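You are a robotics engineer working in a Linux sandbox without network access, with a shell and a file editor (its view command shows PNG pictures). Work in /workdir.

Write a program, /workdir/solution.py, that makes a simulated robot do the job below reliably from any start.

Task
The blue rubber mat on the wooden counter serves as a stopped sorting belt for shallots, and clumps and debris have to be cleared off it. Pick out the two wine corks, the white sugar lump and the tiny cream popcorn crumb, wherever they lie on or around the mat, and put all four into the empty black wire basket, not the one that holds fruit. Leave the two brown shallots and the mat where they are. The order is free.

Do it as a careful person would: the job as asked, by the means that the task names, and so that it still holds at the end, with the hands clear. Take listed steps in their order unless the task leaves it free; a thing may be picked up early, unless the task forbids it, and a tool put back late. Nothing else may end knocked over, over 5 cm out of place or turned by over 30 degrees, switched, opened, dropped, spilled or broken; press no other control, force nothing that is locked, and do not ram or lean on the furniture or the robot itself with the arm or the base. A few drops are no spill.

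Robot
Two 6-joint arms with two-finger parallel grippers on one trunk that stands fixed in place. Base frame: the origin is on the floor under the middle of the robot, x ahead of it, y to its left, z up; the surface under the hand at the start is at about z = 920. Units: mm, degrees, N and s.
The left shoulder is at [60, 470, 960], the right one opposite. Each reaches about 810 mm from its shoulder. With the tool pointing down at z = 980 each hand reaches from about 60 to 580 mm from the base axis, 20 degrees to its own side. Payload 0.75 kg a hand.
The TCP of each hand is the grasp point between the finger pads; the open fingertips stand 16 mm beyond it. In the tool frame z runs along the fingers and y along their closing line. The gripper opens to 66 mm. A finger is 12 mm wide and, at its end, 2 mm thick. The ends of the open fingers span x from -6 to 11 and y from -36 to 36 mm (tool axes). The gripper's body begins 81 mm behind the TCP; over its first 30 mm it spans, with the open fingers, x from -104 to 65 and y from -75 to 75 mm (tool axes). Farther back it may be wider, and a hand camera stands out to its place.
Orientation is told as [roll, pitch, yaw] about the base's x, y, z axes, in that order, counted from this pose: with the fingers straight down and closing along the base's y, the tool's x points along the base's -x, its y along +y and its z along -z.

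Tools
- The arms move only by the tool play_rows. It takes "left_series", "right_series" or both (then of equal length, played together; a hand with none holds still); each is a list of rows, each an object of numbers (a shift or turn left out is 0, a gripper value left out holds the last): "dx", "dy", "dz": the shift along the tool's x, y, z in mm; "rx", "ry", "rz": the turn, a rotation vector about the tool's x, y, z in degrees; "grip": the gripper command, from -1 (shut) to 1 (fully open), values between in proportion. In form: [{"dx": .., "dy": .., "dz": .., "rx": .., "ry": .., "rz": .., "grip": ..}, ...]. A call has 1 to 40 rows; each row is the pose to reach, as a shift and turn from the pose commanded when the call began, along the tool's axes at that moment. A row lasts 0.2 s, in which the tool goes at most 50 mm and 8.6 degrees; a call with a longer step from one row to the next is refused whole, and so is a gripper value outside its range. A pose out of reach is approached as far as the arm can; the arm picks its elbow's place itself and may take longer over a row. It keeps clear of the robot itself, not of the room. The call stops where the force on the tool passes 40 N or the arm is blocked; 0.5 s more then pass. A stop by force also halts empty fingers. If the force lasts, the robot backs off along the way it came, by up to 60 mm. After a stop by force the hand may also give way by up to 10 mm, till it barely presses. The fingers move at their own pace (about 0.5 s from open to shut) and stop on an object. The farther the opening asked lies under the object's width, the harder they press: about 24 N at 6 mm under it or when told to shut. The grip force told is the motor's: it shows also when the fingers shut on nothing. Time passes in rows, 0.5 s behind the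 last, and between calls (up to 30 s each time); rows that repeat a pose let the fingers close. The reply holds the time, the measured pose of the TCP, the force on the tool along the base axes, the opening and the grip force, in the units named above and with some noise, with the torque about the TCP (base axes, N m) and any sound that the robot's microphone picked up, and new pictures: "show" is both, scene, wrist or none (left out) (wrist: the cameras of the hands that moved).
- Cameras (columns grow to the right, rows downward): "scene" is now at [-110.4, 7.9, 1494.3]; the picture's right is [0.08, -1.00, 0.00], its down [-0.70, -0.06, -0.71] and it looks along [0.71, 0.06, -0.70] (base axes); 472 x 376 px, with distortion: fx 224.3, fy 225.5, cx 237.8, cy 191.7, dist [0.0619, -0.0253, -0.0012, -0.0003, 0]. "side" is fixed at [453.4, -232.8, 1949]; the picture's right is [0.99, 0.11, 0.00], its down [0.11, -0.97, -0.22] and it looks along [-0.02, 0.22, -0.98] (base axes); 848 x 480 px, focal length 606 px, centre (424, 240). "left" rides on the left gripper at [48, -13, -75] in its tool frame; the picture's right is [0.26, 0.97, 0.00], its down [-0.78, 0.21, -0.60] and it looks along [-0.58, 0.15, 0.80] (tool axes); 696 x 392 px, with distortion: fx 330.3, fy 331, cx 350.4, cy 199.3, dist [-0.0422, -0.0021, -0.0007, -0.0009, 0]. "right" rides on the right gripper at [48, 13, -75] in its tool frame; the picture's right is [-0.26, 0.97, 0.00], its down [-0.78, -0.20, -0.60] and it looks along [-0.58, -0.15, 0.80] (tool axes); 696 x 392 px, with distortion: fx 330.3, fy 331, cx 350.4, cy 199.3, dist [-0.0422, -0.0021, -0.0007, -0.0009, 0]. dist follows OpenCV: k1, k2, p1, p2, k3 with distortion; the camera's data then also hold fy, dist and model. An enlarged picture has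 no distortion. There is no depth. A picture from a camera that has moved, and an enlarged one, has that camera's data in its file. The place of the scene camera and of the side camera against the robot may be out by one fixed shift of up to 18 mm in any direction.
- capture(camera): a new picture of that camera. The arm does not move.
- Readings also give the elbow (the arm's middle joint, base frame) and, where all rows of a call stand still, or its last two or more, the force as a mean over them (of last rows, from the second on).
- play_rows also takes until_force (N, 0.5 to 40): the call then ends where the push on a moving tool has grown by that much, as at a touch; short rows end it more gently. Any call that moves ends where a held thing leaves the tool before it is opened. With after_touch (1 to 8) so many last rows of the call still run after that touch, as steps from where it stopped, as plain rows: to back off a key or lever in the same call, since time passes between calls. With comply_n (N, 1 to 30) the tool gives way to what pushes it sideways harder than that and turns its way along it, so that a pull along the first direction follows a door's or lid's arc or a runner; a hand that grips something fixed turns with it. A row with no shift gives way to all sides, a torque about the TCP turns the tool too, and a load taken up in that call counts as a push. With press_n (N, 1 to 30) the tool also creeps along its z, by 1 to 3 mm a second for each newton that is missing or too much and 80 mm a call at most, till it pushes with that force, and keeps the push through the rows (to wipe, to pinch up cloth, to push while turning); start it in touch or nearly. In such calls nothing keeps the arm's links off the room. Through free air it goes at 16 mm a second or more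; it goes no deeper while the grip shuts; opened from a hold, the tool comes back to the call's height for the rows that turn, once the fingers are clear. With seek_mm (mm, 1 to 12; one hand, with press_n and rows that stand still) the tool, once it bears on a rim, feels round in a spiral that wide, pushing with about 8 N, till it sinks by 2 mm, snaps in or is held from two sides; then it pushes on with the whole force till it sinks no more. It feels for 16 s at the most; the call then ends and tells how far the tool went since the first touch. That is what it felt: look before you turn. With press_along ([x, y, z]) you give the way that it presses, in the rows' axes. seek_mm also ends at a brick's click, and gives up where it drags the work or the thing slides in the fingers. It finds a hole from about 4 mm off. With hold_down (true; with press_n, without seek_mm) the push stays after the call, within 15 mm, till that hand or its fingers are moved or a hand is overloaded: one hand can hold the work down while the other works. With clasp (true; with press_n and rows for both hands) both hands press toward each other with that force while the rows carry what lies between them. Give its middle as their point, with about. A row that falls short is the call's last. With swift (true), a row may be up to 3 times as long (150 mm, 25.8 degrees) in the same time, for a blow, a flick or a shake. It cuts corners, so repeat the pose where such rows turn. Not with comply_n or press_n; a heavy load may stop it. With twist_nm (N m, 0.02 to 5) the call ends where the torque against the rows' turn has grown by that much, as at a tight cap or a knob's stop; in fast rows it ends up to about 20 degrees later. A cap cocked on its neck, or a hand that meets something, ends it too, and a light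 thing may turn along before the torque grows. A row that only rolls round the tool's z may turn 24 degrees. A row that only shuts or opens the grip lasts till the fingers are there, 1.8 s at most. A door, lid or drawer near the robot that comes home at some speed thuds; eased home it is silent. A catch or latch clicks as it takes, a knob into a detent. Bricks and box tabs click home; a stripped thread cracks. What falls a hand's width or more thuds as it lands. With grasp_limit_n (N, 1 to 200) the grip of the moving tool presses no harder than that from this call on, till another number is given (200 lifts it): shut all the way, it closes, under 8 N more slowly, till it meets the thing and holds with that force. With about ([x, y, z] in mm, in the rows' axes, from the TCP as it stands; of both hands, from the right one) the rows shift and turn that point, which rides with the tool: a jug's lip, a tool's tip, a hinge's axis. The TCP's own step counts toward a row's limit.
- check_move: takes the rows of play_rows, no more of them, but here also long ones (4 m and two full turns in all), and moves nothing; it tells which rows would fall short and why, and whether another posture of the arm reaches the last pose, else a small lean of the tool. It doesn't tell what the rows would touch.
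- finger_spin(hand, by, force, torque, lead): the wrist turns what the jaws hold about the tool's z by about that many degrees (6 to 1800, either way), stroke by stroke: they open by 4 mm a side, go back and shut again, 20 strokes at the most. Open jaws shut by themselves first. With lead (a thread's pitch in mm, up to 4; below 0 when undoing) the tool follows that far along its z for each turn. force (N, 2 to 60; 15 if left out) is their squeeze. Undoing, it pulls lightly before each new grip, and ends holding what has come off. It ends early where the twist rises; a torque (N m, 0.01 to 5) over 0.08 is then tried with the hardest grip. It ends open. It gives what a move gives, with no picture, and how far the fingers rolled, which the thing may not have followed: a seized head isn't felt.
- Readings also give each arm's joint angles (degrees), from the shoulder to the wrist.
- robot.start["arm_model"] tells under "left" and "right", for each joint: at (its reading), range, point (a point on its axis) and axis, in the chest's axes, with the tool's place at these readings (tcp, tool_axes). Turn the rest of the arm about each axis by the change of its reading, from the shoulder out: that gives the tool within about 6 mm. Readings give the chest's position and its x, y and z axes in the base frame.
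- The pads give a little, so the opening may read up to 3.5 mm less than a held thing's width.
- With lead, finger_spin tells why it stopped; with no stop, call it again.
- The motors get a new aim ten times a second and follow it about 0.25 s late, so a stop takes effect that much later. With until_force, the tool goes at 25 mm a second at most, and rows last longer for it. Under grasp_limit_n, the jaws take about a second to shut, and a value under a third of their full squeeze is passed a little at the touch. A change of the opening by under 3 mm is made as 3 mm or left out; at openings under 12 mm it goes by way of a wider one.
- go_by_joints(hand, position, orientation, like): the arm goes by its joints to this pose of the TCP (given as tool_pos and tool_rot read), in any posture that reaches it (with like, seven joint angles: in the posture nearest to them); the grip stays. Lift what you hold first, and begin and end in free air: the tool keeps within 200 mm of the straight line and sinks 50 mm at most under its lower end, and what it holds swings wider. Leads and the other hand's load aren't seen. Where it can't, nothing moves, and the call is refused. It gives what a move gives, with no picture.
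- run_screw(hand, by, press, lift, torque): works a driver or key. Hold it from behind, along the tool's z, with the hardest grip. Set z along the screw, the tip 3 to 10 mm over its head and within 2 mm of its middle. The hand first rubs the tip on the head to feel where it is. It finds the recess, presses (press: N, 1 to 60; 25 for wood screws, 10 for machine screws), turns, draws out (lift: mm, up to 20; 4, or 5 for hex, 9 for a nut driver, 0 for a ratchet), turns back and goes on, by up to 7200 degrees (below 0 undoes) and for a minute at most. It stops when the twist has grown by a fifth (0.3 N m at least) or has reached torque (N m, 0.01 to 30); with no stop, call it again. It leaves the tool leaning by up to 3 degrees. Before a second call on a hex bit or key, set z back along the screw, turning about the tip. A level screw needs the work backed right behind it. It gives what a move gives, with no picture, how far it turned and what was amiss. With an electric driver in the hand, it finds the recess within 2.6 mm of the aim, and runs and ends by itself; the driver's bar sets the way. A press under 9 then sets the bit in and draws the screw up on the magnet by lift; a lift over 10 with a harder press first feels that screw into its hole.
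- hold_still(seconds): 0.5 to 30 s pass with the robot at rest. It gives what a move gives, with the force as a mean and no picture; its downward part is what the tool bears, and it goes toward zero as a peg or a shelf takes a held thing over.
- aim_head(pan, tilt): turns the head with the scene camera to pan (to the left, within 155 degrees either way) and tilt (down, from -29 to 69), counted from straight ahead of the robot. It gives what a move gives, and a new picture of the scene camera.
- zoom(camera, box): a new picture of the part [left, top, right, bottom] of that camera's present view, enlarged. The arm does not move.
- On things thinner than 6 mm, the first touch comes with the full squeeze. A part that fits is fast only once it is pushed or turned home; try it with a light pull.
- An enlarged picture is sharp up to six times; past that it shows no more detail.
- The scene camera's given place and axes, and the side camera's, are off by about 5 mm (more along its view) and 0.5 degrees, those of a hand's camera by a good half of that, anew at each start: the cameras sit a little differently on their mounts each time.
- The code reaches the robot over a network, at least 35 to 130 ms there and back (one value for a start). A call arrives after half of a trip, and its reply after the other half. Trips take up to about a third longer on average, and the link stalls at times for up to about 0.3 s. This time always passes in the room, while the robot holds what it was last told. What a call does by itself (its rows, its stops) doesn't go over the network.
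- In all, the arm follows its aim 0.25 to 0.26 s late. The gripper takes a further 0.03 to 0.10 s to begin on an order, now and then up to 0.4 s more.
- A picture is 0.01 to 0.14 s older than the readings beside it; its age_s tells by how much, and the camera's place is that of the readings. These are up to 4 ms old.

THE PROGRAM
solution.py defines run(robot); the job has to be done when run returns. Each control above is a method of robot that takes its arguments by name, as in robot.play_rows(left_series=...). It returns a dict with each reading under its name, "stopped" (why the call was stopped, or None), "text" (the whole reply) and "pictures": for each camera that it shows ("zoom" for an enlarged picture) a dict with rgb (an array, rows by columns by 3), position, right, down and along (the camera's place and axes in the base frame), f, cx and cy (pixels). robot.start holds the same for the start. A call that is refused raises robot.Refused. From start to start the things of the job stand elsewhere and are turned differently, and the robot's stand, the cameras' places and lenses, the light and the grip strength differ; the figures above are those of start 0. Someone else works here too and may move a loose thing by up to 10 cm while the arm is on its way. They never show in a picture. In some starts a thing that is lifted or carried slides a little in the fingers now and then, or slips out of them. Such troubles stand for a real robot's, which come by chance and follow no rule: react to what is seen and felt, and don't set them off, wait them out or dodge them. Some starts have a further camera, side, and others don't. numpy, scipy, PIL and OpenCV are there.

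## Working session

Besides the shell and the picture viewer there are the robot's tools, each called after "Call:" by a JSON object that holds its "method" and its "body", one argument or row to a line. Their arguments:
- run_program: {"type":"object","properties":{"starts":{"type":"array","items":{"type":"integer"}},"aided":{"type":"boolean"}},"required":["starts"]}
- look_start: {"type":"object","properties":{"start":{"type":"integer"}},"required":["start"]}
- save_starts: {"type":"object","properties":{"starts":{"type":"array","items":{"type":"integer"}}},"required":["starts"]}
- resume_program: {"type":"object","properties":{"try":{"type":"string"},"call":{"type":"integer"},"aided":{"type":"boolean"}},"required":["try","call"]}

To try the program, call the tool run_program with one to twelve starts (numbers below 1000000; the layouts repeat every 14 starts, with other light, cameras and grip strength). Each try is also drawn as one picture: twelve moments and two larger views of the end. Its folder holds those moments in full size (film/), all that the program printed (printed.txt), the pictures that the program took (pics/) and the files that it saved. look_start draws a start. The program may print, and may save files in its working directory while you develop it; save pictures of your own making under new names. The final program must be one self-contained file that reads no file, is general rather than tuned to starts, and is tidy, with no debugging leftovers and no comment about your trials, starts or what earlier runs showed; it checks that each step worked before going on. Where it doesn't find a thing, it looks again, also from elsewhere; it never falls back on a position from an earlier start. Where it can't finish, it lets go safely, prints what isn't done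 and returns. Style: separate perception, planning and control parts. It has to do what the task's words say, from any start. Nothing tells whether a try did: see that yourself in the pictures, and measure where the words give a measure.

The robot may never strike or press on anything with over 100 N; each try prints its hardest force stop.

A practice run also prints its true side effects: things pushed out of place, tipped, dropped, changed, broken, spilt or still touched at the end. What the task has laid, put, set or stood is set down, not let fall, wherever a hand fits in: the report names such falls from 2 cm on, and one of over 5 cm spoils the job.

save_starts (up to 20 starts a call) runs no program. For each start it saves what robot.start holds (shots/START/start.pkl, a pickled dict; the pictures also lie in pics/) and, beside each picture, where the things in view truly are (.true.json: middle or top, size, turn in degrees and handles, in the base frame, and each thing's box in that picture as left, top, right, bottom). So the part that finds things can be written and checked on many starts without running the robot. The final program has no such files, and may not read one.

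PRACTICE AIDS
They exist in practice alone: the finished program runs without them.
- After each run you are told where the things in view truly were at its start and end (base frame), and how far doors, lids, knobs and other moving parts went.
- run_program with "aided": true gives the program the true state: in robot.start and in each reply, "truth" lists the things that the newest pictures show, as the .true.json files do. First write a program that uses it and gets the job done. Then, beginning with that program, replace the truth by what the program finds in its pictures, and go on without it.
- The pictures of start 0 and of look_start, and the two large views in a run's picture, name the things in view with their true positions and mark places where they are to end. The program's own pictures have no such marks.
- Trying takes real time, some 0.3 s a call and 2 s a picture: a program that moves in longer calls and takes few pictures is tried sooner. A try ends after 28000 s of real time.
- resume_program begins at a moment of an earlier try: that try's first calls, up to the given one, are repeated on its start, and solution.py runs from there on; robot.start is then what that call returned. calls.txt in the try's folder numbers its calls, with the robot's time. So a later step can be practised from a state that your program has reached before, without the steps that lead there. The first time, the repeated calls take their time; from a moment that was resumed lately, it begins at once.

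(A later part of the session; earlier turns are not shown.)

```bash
        """Go back along a path to its beginning, from the nearest point of it."""
        self.follow(path[max(self.error(path).argmin() - 1, 0)::-1], 12)

    def grip(self, opening, force=None):
        options = {} if force is None else {"grasp_limit_n": force}
        self.play([{"grip": grip_command(opening)}] * 3, **options)

    def picture(self):
        self.read(self.robot.hold_still(seconds=0.6))
        return View.of(self.robot.capture(camera=self.hand)["pictures"][self.hand])


def grip_command(opening):
    return float(np.clip(2 * opening / FULL_OPENING - 1, -1, 1))


class Head:
    """The head camera. It stays as last aimed and takes enlarged pictures of places."""

    def __init__(self, robot):
        self.robot, self.wide = robot, None

    def aim(self, pan, tilt):
        self.wide = View.of(self.robot.aim_head(pan=pan, tilt=tilt)["pictures"]["scene"])
        return self.wide

    def zoom(self, points):
        pixels = self.wide.project(points)
        low = np.clip(np.floor(pixels.min(0)) - 2, 0, self.wide.size - 20)
        high = np.clip(np.ceil(pixels.max(0)) + 2, low + 20, self.wide.size)
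        reply = self.robot.zoom(camera="scene", box=[int(v) for v in (*low, *high)])
        return View.of(reply["pictures"]["zoom"])
E
cat > e_task.py <<'E'


# ======================================================================================
# The job
# ======================================================================================

GRIP_FORCE = {"cork": 14, "sugar lump": 12, "popcorn crumb": 5}
HEAD_AIMS = ((0, 42), (0, 30), (25, 42), (-25, 42), (0, 55), (50, 42), (-50, 42))
CALIBRATION_LOOKS = (  # the point of the mat (ahead and to the left, as seen from the arm), yaw, lean, height
    (-60, 0, 0, -5, 1190), (-130, 130, 35, 10, 1100), (60, 130, -30, 25, 1090),
    (130, 0, 0, 35, 1090), (60, -130, 30, 25, 1090), (-130, -130, -35, 5, 1100),
)
SPARE_LOOKS = ((0, 0, 45, 10, 1160), (0, 0, -45, 10, 1160), (-180, 0, 0, 15, 1130))


class Job:
    def __init__(self, robot):
        self.arms = {hand: Arm(robot, hand) for hand in HANDS}
        self.head, self.head_calibration = Head(robot), HeadCalibration()
        self.calibrations = {hand: HandCalibration(hand, View.of(robot.start["pictures"][hand]), arm.joints)
                             for hand, arm in self.arms.items()}
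        self.world = self.planner = None
        self.loads = {}
        self.failures = []

    # ---- Moving about ----

    def go(self, hand, goal, opening=None, rest=0):
        arm = self.arms[hand]
        widest = max(arm.opening, opening or 0)
        arm.follow(self.planner.route(hand, arm.joints, goal, widest, self.loads.get(hand)), rest=rest, opening=opening)

    def park(self):
        """Take both hands out of the head camera's view of the counter."""
        for hand, arm in self.arms.items():
            home = arm.kinematics.joints(SHOULDER[hand] + [200, 0, 200], tool_axes(0, 10))
            if arm.error(home) > 60:
                if self.planner:
                    self.go(hand, home)
                else:
                    arm.follow(home)

    # ---- Looking ----

    def find_work(self):
        """Aim the head at the mat and the empty basket, and calibrate it."""
        for aim in HEAD_AIMS:
            wide = self.head.aim(*aim)
            mat = find_mat(wide)
            if mat is None:
                continue
            self.head_calibration = HeadCalibration()
            mat = self.head_calibration.fit(self.head.zoom(mat.corners(15)), mat, camera_too=True)
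            if mat is None:
                continue
            wide = self.head_calibration.correct(wide)
            fruit = find_fruit(wide, mat.centre)
            for centre, _ in find_rims(wide, mat.centre, 650, 3.0)[:3]:
                if fruit is None or length(centre - fruit) > RIM_RADIUS + 60:
                    self.world = World(mat, centre, fruit)
                    if self.sight_basket(30, 0.24) is not None:
                        self.planner = Planner(self.world, self.calibrations)
                        return
        raise Trouble("the mat and the empty basket were not both found")

    def sight_basket(self, reach, least_contrast):
        """Look for the basket near its last place. Returns how far it has moved, or None if it is not seen."""
        world = self.world
        view = self.head_calibration.correct(self.head.zoom(at_height(world.basket + circle(RIM_RADIUS + reach), RIM_Z)))
        rims = find_rims(view, world.basket, reach, 1.0)
        if not rims or rims[0][1] < least_contrast:
            return None
        return world.move_basket(rims[0][0]) if length(rims[0][0] - world.basket) > 2.5 else 0.0

    def basket_moved(self):
        return (self.sight_basket(115, 0.17) or 0) > 5

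    def take_in(self, view, hidden=()):
        """Bring the map up to date from a corrected picture; returns the things that it shows."""
        world = self.world
        top = TopView(view, Grid(world.mat.centre, MAT_HALF + 170), [basket_outline(world.basket), *hidden])
        top.weigh_mat(world.mat)
        top.weigh_wood(world.mat)
        found = find_things(top, world.mat.inset(top.grid.places) > 3, world.mat.surface_z)
        world.take_in(top, found)
        return found

    def survey(self):
        self.park()
        self.basket_moved()
        mat = self.world.mat
        view = self.head.zoom(np.vstack([mat.corners(15), mat.corners() + [0, 0, 45]]))
        self.take_in(self.head_calibration.correct(view))

    def look_with(self, hand):
        """Take a picture with a hand's camera, and refine the calibration and the map by it."""
        arm, calibration = self.arms[hand], self.calibrations[hand]
        view = arm.picture()
        calibration.add(view, self.world.mat)
        calibration.fit()
        return self.take_in(calibration.correct(view), calibration.finger_outlines(view, arm.opening))

    def calibrate(self, hand):
        calibration, mat, views = self.calibrations[hand], self.world.mat, []
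        for looks in (CALIBRATION_LOOKS, SPARE_LOOKS):
            for ahead, aside, *wishes in looks:
                target = at_height(mat.centre, MAT_Z) + turn(2, bearing(hand, mat.centre)) @ [ahead, aside, 0]
                goal = self.planner.look(hand, target, *wishes)
                if goal is not None:
                    self.go(hand, goal, FULL_OPENING, rest=2)
                    views.append(self.arms[hand].picture())
                    calibration.add(views[-1], mat)
            if views:
                calibration.fit_mount(views)
                if calibration.fit() >= 4:
                    break
        else:
            raise Trouble(f"the {hand} hand could not be calibrated against the mat")
        for view in views:
            self.take_in(calibration.correct(view), calibration.finger_outlines(view, FULL_OPENING))

    def look_into_basket(self, hand):
        goal = self.planner.look(hand, at_height(self.world.basket, BASKET_FLOOR_Z), 0, 0, 1100)
        if goal is not None:
            self.go(hand, goal, FULL_OPENING, rest=2)
            self.arms[hand].picture()

    # ---- Picking and putting ----

    def pick(self, reach):
        """Go to a thing, sight it afresh from close by, and take it."""
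        hand, arm, planner = reach.hand, self.arms[reach.hand], self.planner
        self.go(hand, planner.raised(hand, reach.standoff, OVER_THE_RIM + 16), reach.opening)
        if self.basket_moved():
            raise Trouble("the basket has been moved")
        for _ in range(4):
            self.go(hand, reach.standoff, reach.opening, rest=2)
            old = reach.load.thing
            sighted = [thing for thing in self.look_with(hand) if thing.kind == old.kind and thing in self.world.loose]
            thing = min(sighted, key=lambda thing: length(thing.foot - old.foot), default=None)
            if thing is None:
                raise Trouble(f"the {old.kind} is not where it was")
            reach = planner.pick(hand, thing, reach.load.lean, like=reach, failures=self.failures_at(thing))
            if reach is None:
                raise Trouble(f"the {hand} hand cannot get at the {old.kind}")
            if arm.error(reach.standoff) < 15 and np.abs(reach.standoff - arm.joints).max() < 12:
                break
        arm.follow(reach.standoff, 10, opening=reach.opening)
        try:
            arm.approach(reach.path)
            arm.grip(0, GRIP_FORCE[thing.kind])
            if not self.holds(hand, thing):
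                closed_to = arm.opening
                arm.grip(reach.opening)
                raise Trouble(f"the fingers shut to {closed_to:.0f} mm on the {thing.kind}")
            self.loads[hand] = replace(reach.load, width=arm.opening + 1)
            self.world.loose.remove(thing)
        except Trouble:
            self.failures.append(reach)
            raise
        finally:
            arm.withdraw(reach.path)

    def holds(self, hand, thing):
        """Whether the fingers stand as far apart as they would with this thing between them."""
        sizes = np.ptp(thing.shape.points, axis=0)
        return 0.8 * sizes.min() - 4.5 < self.arms[hand].opening < sizes.max() + 4

    def failures_at(self, thing):
        return [reach for reach in self.failures if length(reach.load.thing.foot - thing.foot) < 15]

    def put(self, hand, plan):
        """Set a hand's load down where plan(hand, load) says. Returns the thing as it then rests."""
        arm, load = self.arms[hand], self.loads[hand]
        for _ in range(4):
            reach = plan(hand, load)
            if reach is None:
                raise Trouble(f"no way to set the {load.thing.kind} down")
            self.go(hand, reach.standoff, rest=1)
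            if not self.basket_moved():
                break
        try:
            arm.approach(reach.path)
            if not self.holds(hand, load.thing):
                raise Trouble(f"the {load.thing.kind} has slipped out")
            arm.grip(reach.opening)
            del self.loads[hand]
        finally:
            arm.withdraw(reach.path)
        return reach.load.thing

    def let_go(self):
        """Set down on the mat whatever a hand still holds."""
        for hand, load in list(self.loads.items()):
            if self.holds(hand, load.thing):
                self.world.loose.append(self.put(hand, partial(self.planner.put_on_mat, taker=hand)))
            else:
                del self.loads[hand]

    def move_next(self):
        """Move the thing that is easiest to get at: into the basket, or to where the other hand can take it."""
        options = []
        for thing in self.world.debris:
            transfer = self.planner.transfer(thing, self.failures_at(thing))
            if transfer:
                options.append((transfer[0] + thing.shape.height / 8 + 20 * (thing.score < World.SURE), *transfer[1:]))
        if not options:
            raise Trouble("no hand can get at what is left")
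        _, reach, taker = min(options, key=lambda option: option[0])
        self.pick(reach)
        if taker:
            self.world.loose.append(self.put(reach.hand, partial(self.planner.put_on_mat, taker=taker)))
        else:
            self.world.stored.append(self.put(reach.hand, self.planner.put_in_basket))
            self.look_into_basket(reach.hand)

    def run(self):
        self.park()
        self.find_work()
        self.survey()
        for hand in HANDS:
            self.calibrate(hand)
            self.park()
        for _ in range(14):
            try:
                self.let_go()
                self.survey()
                if not self.world.debris:
                    break
                self.move_next()
            except Trouble as trouble:
                print(trouble)
        self.park()
        print("missing", self.world.missing)


def run(robot):
    Job(robot).run()
E
python3 - <<'E'
b=open('/workdir/parts/b_perception.py').read()
b=b.replace('''    @property
    def missing(self):''','''    @contextmanager
    def supposing(self, thing, moved):
        """The map as it would be with one thing moved."""
        loose = self.loose
        self.loose = [moved if other is thing else other for other in loose]
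        try:
            yield
        finally:
            self.loose = loose

    @property
    def missing(self):''')
open('/workdir/parts/b_perception.py','w').write(b)
a=open('/workdir/parts/a_geometry.py').read()
a=a.replace("from dataclasses import dataclass, replace\n","from contextlib import contextmanager\nfrom dataclasses import dataclass, replace\nfrom functools import partial\n")
open('/workdir/parts/a_geometry.py','w').write(a)
E
cd /workdir; cat > build.sh <<'E'
#!/bin/bash
# build.sh [dev]: final.py from the parts; solution.py = final.py (+ dev tail)
cd /workdir; cat parts/[a-e]_*.py > dev/final.py
if [ "$1" = dev ]; then cat dev/final.py parts/z_dev.py > solution.py; elif [ "$1" = final ]; then cp dev/final.py solution.py; fi
E
chmod +x build.sh; ./build.sh
cd dev; cat > t5.py <<'E'
import time,sys
from final import *
from common import load,truth
from t3 import MAT,BAS
np.set_printoptions(precision=0,suppress=True,linewidth=200)
SH={'wine cork':SHAPES[0],'sugar lump':SHAPES[2],'popcorn crumb':SHAPES[5]}
def mk(i):
    s=load(i); m=np.array(MAT[i%14],float); w=World(Mat(m,0.),np.array(BAS[i%14],float),m+[110,-610])
    w.loose=[Thing(SH[t['name']],np.array([*t['centre'][:2],923.]),t['yaw']+90,.9) for t in truth(i) if t['name'] in SH]
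    w.loose+=[Thing(SHAPES[6],np.array([*m+o,923.]),90,.9) for o in ([-79,102],[124,106])]
    cal={h:HandCalibration(h,View.of(s['pictures'][h]),read_joints(s,h)) for h in HANDS}
    return w,Planner(w,cal)
def d(r): return f"{r.hand[0]} yaw{r.load.yaw-bearing(r.hand,r.load.place):4.0f} lean{r.load.lean:3.0f} bend{r.path[:,2].min()-11.3:3.0f} c{r.cost:5.1f}"
if __name__=='__main__':
 for i in map(int,sys.argv[1:]):
  w,P=mk(i); print('== layout',i)
  while w.debris:
    t=time.time(); o=[(x[0]+th.shape.height/8,*x[1:]) for th in w.debris for x in [P.transfer(th,())] if x]
    if not o: print('STUCK',[(t.kind,t.foot) for t in w.debris]); break
    c,r,taker=min(o,key=lambda x:x[0]); w.loose.remove(r.load.thing)
    p=P.put_on_mat(r.hand,r.load,taker) if taker else P.put_in_basket(r.hand,r.load)
    rt=P.route(r.hand,r.standoff,p.standoff,20,r.load)
    g1=P.clearance(r.hand,r.path,r.opening,landing=True).min(); g2=P.clearance(r.hand,p.path,p.opening,r.load,landing=True).min()
    (w.loose if taker else w.stored).append(p.load.thing)
    print(r.load.thing.kind[:5],r.load.thing.foot[:2],d(r),'gap%3.0f'%g1,'->','mat' if taker else 'BAS',p.load.thing.foot[:2]-(w.mat.centre if taker else w.basket),d(p),'gap%3.0f'%g2,P.kinematics(r.hand).pose(rt)[0][:,2],'%.1fs'%(time.time()-t))
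E
export OMP_NUM_THREADS=1 OPENBLAS_NUM_THREADS=1; (python3 t5.py 0 1 2 3 4 5 6 > /tmp/o1 2>&1 &  python3 t5.py 7 8 9 10 11 12 13 > /tmp/o2 2>&1; wait); cat /tmp/o1 /tmp/o2
```

```text
== layout 0
popco [367.  99.] r yaw  28 lean 35 bend 42 c  1.3 gap 15 -> BAS [28. 16.] r yaw   0 lean 35 bend 45 c  0.4 gap 22 [1082. 1082. 1082.] 2.3s
cork [330. 129.] r yaw  -1 lean 35 bend 42 c  0.9 gap 46 -> BAS [-16.  28.] r yaw  12 lean 30 bend 43 c  1.0 gap 16 [1081. 1091. 1091.] 2.4s
sugar [385. 190.] l yaw   1 lean 20 bend 94 c  0.1 gap 37 -> mat [-120. -120.] l yaw   2 lean 20 bend 78 c  0.1 gap 62 [1012. 1003. 1003.] 2.9s
sugar [300.  55.] r yaw -35 lean 20 bend 46 c  0.3 gap 61 -> BAS [-16. -28.] r yaw   1 lean 10 bend 41 c  2.9 gap 12 [1084. 1083. 1083.] 2.1s
cork [569. 147.] l yaw   2 lean 20 bend 41 c  0.0 gap 62 -> mat [-120. -120.] l yaw   2 lean 20 bend 76 c  0.1 gap 71 [1021. 1011. 1011.] 0.9s
cork [300.  55.] r yaw  -0 lean 20 bend 52 c  0.0 gap 54 -> BAS [ 28. -16.] r yaw  33 lean 20 bend 41 c  2.2 gap 13 [1083. 1090. 1090.] 0.5s
== layout 1
popco [379. 145.] r yaw   2 lean 40 bend 35 c  2.2 gap 29 -> BAS [28. 16.] r yaw   0 lean 40 bend 45 c  0.8 gap 20 [1083. 1082. 1082.] 3.1s
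sugar [535. 141.] l yaw  10 lean 20 bend 53 c  0.0 gap 60 -> mat [-135. -135.] l yaw   2 lean 20 bend 71 c  1.9 gap 62 [1012. 1003. 1003.] 1.9s
sugar [365.  68.] r yaw -20 lean 25 bend 43 c  0.2 gap 54 -> BAS [ 16. -28.] r yaw -27 lean 25 bend 39 c  2.1 gap 15 [1081. 1082. 1082.] 1.6s
cork [392. 209.] l yaw  -2 lean 10 bend 82 c  0.0 gap 36 -> mat [-135. -135.] l yaw   2 lean 10 bend 57 c  1.9 gap 49 [1023. 1010. 1010.] 1.0s
cork [365.  68.] r yaw  -0 lean 25 bend 43 c  0.1 gap 39 -> BAS [-16.  28.] r yaw  12 lean 25 bend 39 c  1.5 gap 15 [1085. 1090. 1090.] 1.1s
cork [635. 243.] l yaw -28 lean 25 bend 38 c  0.7 gap 16 -> mat [-135. -135.] l yaw   2 lean 25 bend 75 c  2.0 gap 63 [1018. 1011. 1011.] 1.4s
cork [365.  68.] r yaw  -0 lean 25 bend 43 c  0.1 gap 39 -> BAS [-16. -28.] r yaw -14 lean 15 bend 35 c  7.0 gap  7 [1085. 1091. 1091.] 1.1s
== layout 2
cork [462.  19.] r yaw  -1 lean 30 bend 45 c  0.4 gap 55 -> BAS [ 36. -21.] r yaw -12 lean 50 bend 24 c 11.8 gap  9 [1083. 1093. 1093.] 3.3s
cork [568. 128.] l yaw  -1 lean 25 bend 46 c  0.1 gap 33 -> mat [-135. -105.] l yaw  -0 lean 25 bend 41 c  5.6 gap 63 [1018. 1011. 1011.] 2.5s
cork [490.  20.] r yaw   1 lean 35 bend 44 c  0.9 gap 46 -> BAS [21. 36.] r yaw  13 lean 55 bend 25 c 14.6 gap  6 [1081. 1093. 1093.] 1.8s
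STUCK [('popcorn crumb', array([463., 173., 923.])), ('sugar lump', array([666., 183., 923.]))]
== layout 3
popco [487. 204.] l yaw  22 lean 20 bend 75 c  0.1 gap 17 -> mat [-135. -135.] l yaw   2 lean 20 bend 46 c  3.1 gap 39 [1012. 1003. 1003.] 2.9s
popco [444.  40.] r yaw -18 lean 30 bend 43 c  0.5 gap 20 -> BAS [32.  0.] r yaw   2 lean 35 bend 35 c  2.2 gap 15 [1085. 1082. 1082.] 1.8s
sugar [534.  80.] l yaw  24 lean 25 bend 44 c  0.3 gap 27 -> mat [-135. -135.] l yaw   2 lean 25 bend 54 c  3.1 gap 50 [1010. 1003. 1003.] 2.1s
sugar [444.  40.] r yaw -13 lean 35 bend 52 c  1.4 gap 18 -> BAS [ 0. 32.] r yaw  13 lean 40 bend 35 c  4.0 gap 11 [1081. 1083. 1083.] 1.6s
cork [541. 195.] l yaw  -0 lean 15 bend 50 c  0.0 gap 37 -> mat [-135. -135.] l yaw   2 lean 15 bend 41 c  3.4 gap 35 [1022. 1011. 1011.] 1.0s
cork [444.  40.] r yaw -18 lean 30 bend 40 c  0.5 gap 18 -> BAS [ 16. -28.] r yaw -12 lean 30 bend 35 c  4.7 gap 10 [1083. 1090. 1090.] 0.9s
cork [592.  56.] l yaw -12 lean 40 bend 40 c  1.8 gap 16 -> mat [-135. -135.] l yaw   2 lean 40 bend 70 c  3.5 gap 39 [1007. 1011. 1011.] 0.8s
cork [444.  40.] r yaw -18 lean 30 bend 40 c  0.5 gap 18 -> BAS [36. 21.] r yaw  30 lean 50 bend 35 c 10.8 gap  7 [1124. 1093. 1093.] 1.5s
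== layout 4
popco [382. 150.] r yaw -28 lean 45 bend 28 c  5.0 gap 18 -> BAS [16. 28.] r yaw  -1 lean 40 bend 75 c  0.7 gap 18 [1084. 1082. 1082.] 1.9s
sugar [381. 218.] l yaw -22 lean 35 bend112 c  1.4 gap 18 -> BAS [ 28. -16.] l yaw  -1 lean 45 bend 27 c  6.5 gap 11 [1003. 1084. 1084.] 1.3s
cork [464. 128.] l yaw -35 lean 40 bend 83 c  2.2 gap 18 -> BAS [-16. -28.] l yaw -13 lean 45 bend 24 c  7.5 gap 11 [1082. 1091. 1091.] 1.2s
cork [422.  86.] l yaw   2 lean 15 bend 60 c  0.0 gap 23 -> mat [-120. -120.] l yaw   2 lean 15 bend 69 c  0.5 gap 29 [1022. 1011. 1011.] 1.4s
cork [311.  55.] r yaw -59 lean 35 bend 43 c  1.6 gap 17 -> BAS [-28.  16.] r yaw  41 lean 20 bend 52 c  3.2 gap 15 [1121. 1092. 1092.] 1.2s
== layout 5
cork [485. 278.] l yaw  -1 lean  0 bend 55 c  0.0 gap 41 -> mat [-150. -150.] l yaw   4 lean  0 bend 53 c  8.1 gap 25 [1023. 1009. 1009.] 2.8s
cork [392. 125.] r yaw  -1 lean 40 bend 37 c  1.8 gap 38 -> BAS [28. 16.] r yaw   0 lean 50 bend 25 c  7.8 gap 10 [1085. 1092. 1092.] 1.3s
popco [573. 224.] l yaw   1 lean 15 bend 47 c  0.0 gap 51 -> mat [-150. -150.] l yaw   4 lean 15 bend 73 c  8.1 gap 59 [1014. 1002. 1002.] 2.0s
popco [392. 125.] r yaw  -1 lean 40 bend 41 c  1.6 gap 29 -> BAS [ 28. -16.] r yaw -13 lean 45 bend 19 c 17.2 gap  3 [1081. 1081. 1081.] 2.3s
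STUCK [('cork', array([618., 129., 923.])), ('sugar lump', array([574., 134., 923.]))]
== layout 6
cork [390. -14.] r yaw -24 lean 25 bend 62 c  0.2 gap 18 -> BAS [28. 16.] r yaw  -0 lean 25 bend 40 c  0.5 gap 21 [1083. 1090. 1090.] 1.9s
sugar [434. -12.] r yaw -16 lean 20 bend 47 c  0.1 gap 21 -> BAS [ -8. -15.] r yaw   1 lean 15 bend 45 c  2.2 gap 19 [1081. 1083. 1083.] 1.5s
cork [630.  74.] l yaw  -0 lean 45 bend 39 c  2.6 gap 29 -> mat [-120.  -75.] l yaw  -0 lean 45 bend 72 c  1.2 gap 30 [1003. 1011. 1011.] 1.2s
cork [412.   0.] r yaw   2 lean 25 bend 57 c  0.1 gap 34 -> BAS [-16.  28.] r yaw  12 lean 30 bend 47 c  4.1 gap  9 [1081. 1091. 1091.] 1.0s
== layout 7
sugar [433. 208.] l yaw  30 lean 20 bend 85 c  0.2 gap 20 -> mat [-120. -120.] l yaw   1 lean 20 bend 72 c  0.5 gap 53 [1012. 1003. 1003.] 3.0s
sugar [342.  55.] r yaw -22 lean 20 bend 43 c  0.2 gap 27 -> BAS [28. 16.] r yaw   0 lean 20 bend 43 c  0.7 gap 18 [1082. 1082. 1082.] 2.4s
popco [360. 220.] l yaw -60 lean  5 bend 82 c  0.8 gap 17 -> mat [-120. -120.] l yaw   1 lean  5 bend 53 c  0.6 gap 16 [1015. 1001. 1001.] 2.1s
popco [342.  55.] r yaw -12 lean 20 bend 46 c  0.0 gap 20 -> BAS [-16.  28.] r yaw  -3 lean 20 bend 41 c  1.2 gap 15 [1081. 1082. 1082.] 2.1s
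cork [489. 131.] l yaw  13 lean 20 bend 61 c  0.0 gap 19 -> mat [-120. -120.] l yaw   1 lean 20 bend 70 c  0.5 gap 57 [1021. 1011. 1011.] 1.3s
cork [342.  55.] r yaw  -7 lean 20 bend 44 c  0.0 gap 18 -> BAS [ 16. -28.] r yaw   3 lean 20 bend 41 c  1.2 gap 15 [1080. 1090. 1090.] 0.8s
cork [542. 151.] l yaw  -1 lean 20 bend 51 c  0.0 gap 67 -> mat [-120. -120.] l yaw   1 lean 20 bend 70 c  0.5 gap 57 [1021. 1011. 1011.] 1.0s
cork [342.  55.] r yaw  -7 lean 20 bend 44 c  0.0 gap 18 -> BAS [-32.   0.] r yaw  13 lean 10 bend 46 c  2.7 gap 14 [1080. 1091. 1091.] 0.8s
== layout 8
cork [428.  76.] r yaw  -1 lean 35 bend 41 c  0.9 gap 46 -> BAS [ 36. -21.] r yaw -12 lean 50 bend 21 c 15.2 gap  6 [1081. 1093. 1093.] 2.6s
cork [600. 210.] l yaw   1 lean 20 bend 42 c  0.0 gap 63 -> mat [-150. -150.] l yaw   4 lean 20 bend 53 c  6.9 gap 71 [1021. 1011. 1011.] 1.8s
cork [445.  75.] r yaw   0 lean 35 bend 36 c  1.3 gap 46 -> BAS [21. 36.] r yaw  -1 lean 55 bend 21 c 18.3 gap  4 [1082. 1093. 1093.] 1.8s
STUCK [('popcorn crumb', array([496., 248., 923.])), ('sugar lump', array([678., 117., 923.]))]
== layout 9
cork [400.  52.] r yaw  -2 lean 25 bend 41 c  0.1 gap 54 -> BAS [28. 16.] r yaw  -0 lean 30 bend 42 c  0.9 gap 21 [1085. 1091. 1091.] 1.7s
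cork [496.  55.] r yaw  -0 lean 40 bend 37 c  1.9 gap 23 -> BAS [  0. -32.] r yaw -27 lean 25 bend 44 c  3.1 gap 15 [1085. 1091. 1091.] 1.8s
sugar [514. 107.] l yaw  24 lean 20 bend 49 c  0.1 gap 25 -> mat [-135.  -90.] l yaw   1 lean 20 bend 41 c  1.2 gap 62 [1012. 1003. 1003.] 1.4s
sugar [415.   2.] r yaw -18 lean 20 bend 47 c  0.1 gap 61 -> BAS [-16.  28.] r yaw  -3 lean 15 bend 32 c  3.7 gap 12 [1081. 1083. 1083.] 0.6s
== layout 10
sugar [491. 171.] l yaw  25 lean 15 bend 60 c  0.1 gap 50 -> mat [-120. -120.] l yaw   2 lean 15 bend 52 c  0.0 gap 58 [1014. 1002. 1002.] 2.4s
sugar [336.   5.] r yaw -25 lean 20 bend 60 c  0.2 gap 52 -> BAS [28. 16.] r yaw   0 lean 20 bend 44 c  0.4 gap 19 [1080. 1082. 1082.] 2.2s
cork [437.  69.] r yaw  -0 lean 35 bend 41 c  0.9 gap 22 -> BAS [  0. -32.] r yaw   3 lean 20 bend 45 c  2.2 gap 15 [1081. 1092. 1092.] 1.3s
cork [575.  10.] l yaw   2 lean 45 bend 41 c  2.5 gap 29 -> mat [-105. -120.] l yaw   1 lean 45 bend 83 c  0.7 gap 30 [1003. 1011. 1011.] 0.6s
cork [351.   5.] r yaw   1 lean 15 bend 49 c  0.0 gap 29 -> BAS [-16.  28.] r yaw -18 lean 15 bend 42 c  1.1 gap 15 [1083. 1090. 1090.] 0.4s
== layout 11
cork [298.  46.] r yaw  -0 lean 20 bend 55 c  0.0 gap 63 -> BAS [28. 16.] r yaw   0 lean 20 bend 41 c  0.7 gap 21 [1082. 1090. 1090.] 1.7s
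popco [503. 172.] l yaw  -1 lean 15 bend 60 c  0.0 gap 36 -> mat [-120. -120.] l yaw   2 lean 15 bend 66 c  0.5 gap 42 [1014. 1002. 1002.] 2.5s
popco [340.  55.] r yaw  -2 lean 20 bend 47 c  0.0 gap 36 -> BAS [-28.  16.] r yaw  12 lean 15 bend 39 c  1.4 gap 16 [1081. 1082. 1082.] 2.9s
sugar [359. 136.] l yaw  58 lean 10 bend 71 c  0.7 gap 33 -> mat [-120. -120.] l yaw   2 lean 10 bend 60 c  0.5 gap 44 [1015. 1002. 1002.] 2.3s
sugar [340.  55.] r yaw -27 lean 20 bend 42 c  0.2 gap 52 -> BAS [-16. -28.] r yaw   1 lean  5 bend 44 c  2.9 gap 15 [1081. 1084. 1084.] 1.4s
cork [413. 137.] l yaw  -2 lean 15 bend 73 c  0.0 gap 76 -> mat [-120. -120.] l yaw   2 lean 15 bend 64 c  0.5 gap 61 [1022. 1011. 1011.] 2.3s
cork [340.  55.] r yaw  -2 lean 20 bend 44 c  0.0 gap 37 -> BAS [ 16. -28.] r yaw -12 lean 35 bend 51 c  6.0 gap  8 [1080. 1093. 1093.] 1.2s
== layout 12
cork [364. 114.] r yaw   2 lean 35 bend 41 c  0.9 gap 46 -> BAS [28. 16.] r yaw   0 lean 35 bend 46 c  0.9 gap 20 [1081. 1090. 1090.] 2.0s
sugar [514.  97.] l yaw  -1 lean 20 bend 50 c  0.1 gap 42 -> mat [-135. -135.] l yaw   2 lean 20 bend 69 c  1.6 gap 62 [1012. 1003. 1003.] 2.1s
sugar [365.  59.] r yaw -25 lean 25 bend 46 c  0.3 gap 54 -> BAS [  0. -32.] r yaw -12 lean 15 bend 36 c  2.9 gap 14 [1080. 1084. 1084.] 1.9s
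popco [389. 171.] r yaw   2 lean 45 bend 27 c  5.3 gap 20 -> BAS [-16.  28.] r yaw  12 lean 30 bend 39 c  4.5 gap 10 [1081. 1082. 1082.] 1.2s
cork [667. 181.] l yaw   0 lean 40 bend 42 c  1.6 gap 38 -> mat [-135. -135.] l yaw   2 lean 40 bend 88 c  2.0 gap 39 [1007. 1011. 1011.] 0.9s
cork [365.  59.] r yaw  -0 lean 25 bend 47 c  0.1 gap 39 -> BAS [-32.   0.] r yaw  28 lean 15 bend 29 c  6.6 gap 11 [1084. 1091. 1091.] 0.8s
== layout 13
popco [512. 299.] l yaw  -4 lean 15 bend 75 c  0.0 gap 18 -> mat [-135. -135.] l yaw   2 lean 15 bend 61 c  5.4 gap 21 [1014. 1002. 1002.] 2.8s
popco [415.  94.] r yaw -33 lean 45 bend 43 c  2.7 gap 17 -> BAS [28. 16.] r yaw   1 lean 40 bend 42 c  1.0 gap 20 [1085. 1082. 1082.] 2.3s
cork [562. 316.] l yaw   2 lean 10 bend 51 c  0.0 gap 53 -> mat [-135. -135.] l yaw   2 lean 10 bend 52 c  5.4 gap 23 [1023. 1010. 1010.] 2.2s
cork [415.  94.] r yaw -38 lean 45 bend 34 c  3.5 gap 19 -> BAS [-16.  28.] r yaw  12 lean 35 bend 37 c  2.4 gap 15 [1125. 1091. 1091.] 1.7s
cork [406. 230.] l yaw  -0 lean  0 bend 69 c  0.0 gap 58 -> mat [-135. -135.] l yaw   2 lean  0 bend 43 c  5.8 gap 16 [1023. 1009. 1009.] 2.1s
cork [415.  94.] r yaw -38 lean 45 bend 34 c  3.5 gap 19 -> BAS [ 16. -28.] r yaw -27 lean 30 bend 40 c  3.4 gap 14 [1083. 1091. 1091.] 1.3s
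sugar [551. 132.] l yaw   5 lean 30 bend 62 c  0.9 gap 16 -> mat [-135. -135.] l yaw   2 lean 30 bend 79 c  5.5 gap 46 [1007. 1003. 1003.] 1.0s
sugar [415.  94.] r yaw -28 lean 50 bend 52 c 12.0 gap 11 -> BAS [-32.   0.] r yaw  13 lean 15 bend 29 c 15.1 gap  6 [1084. 1086. 1086.] 1.6s
```

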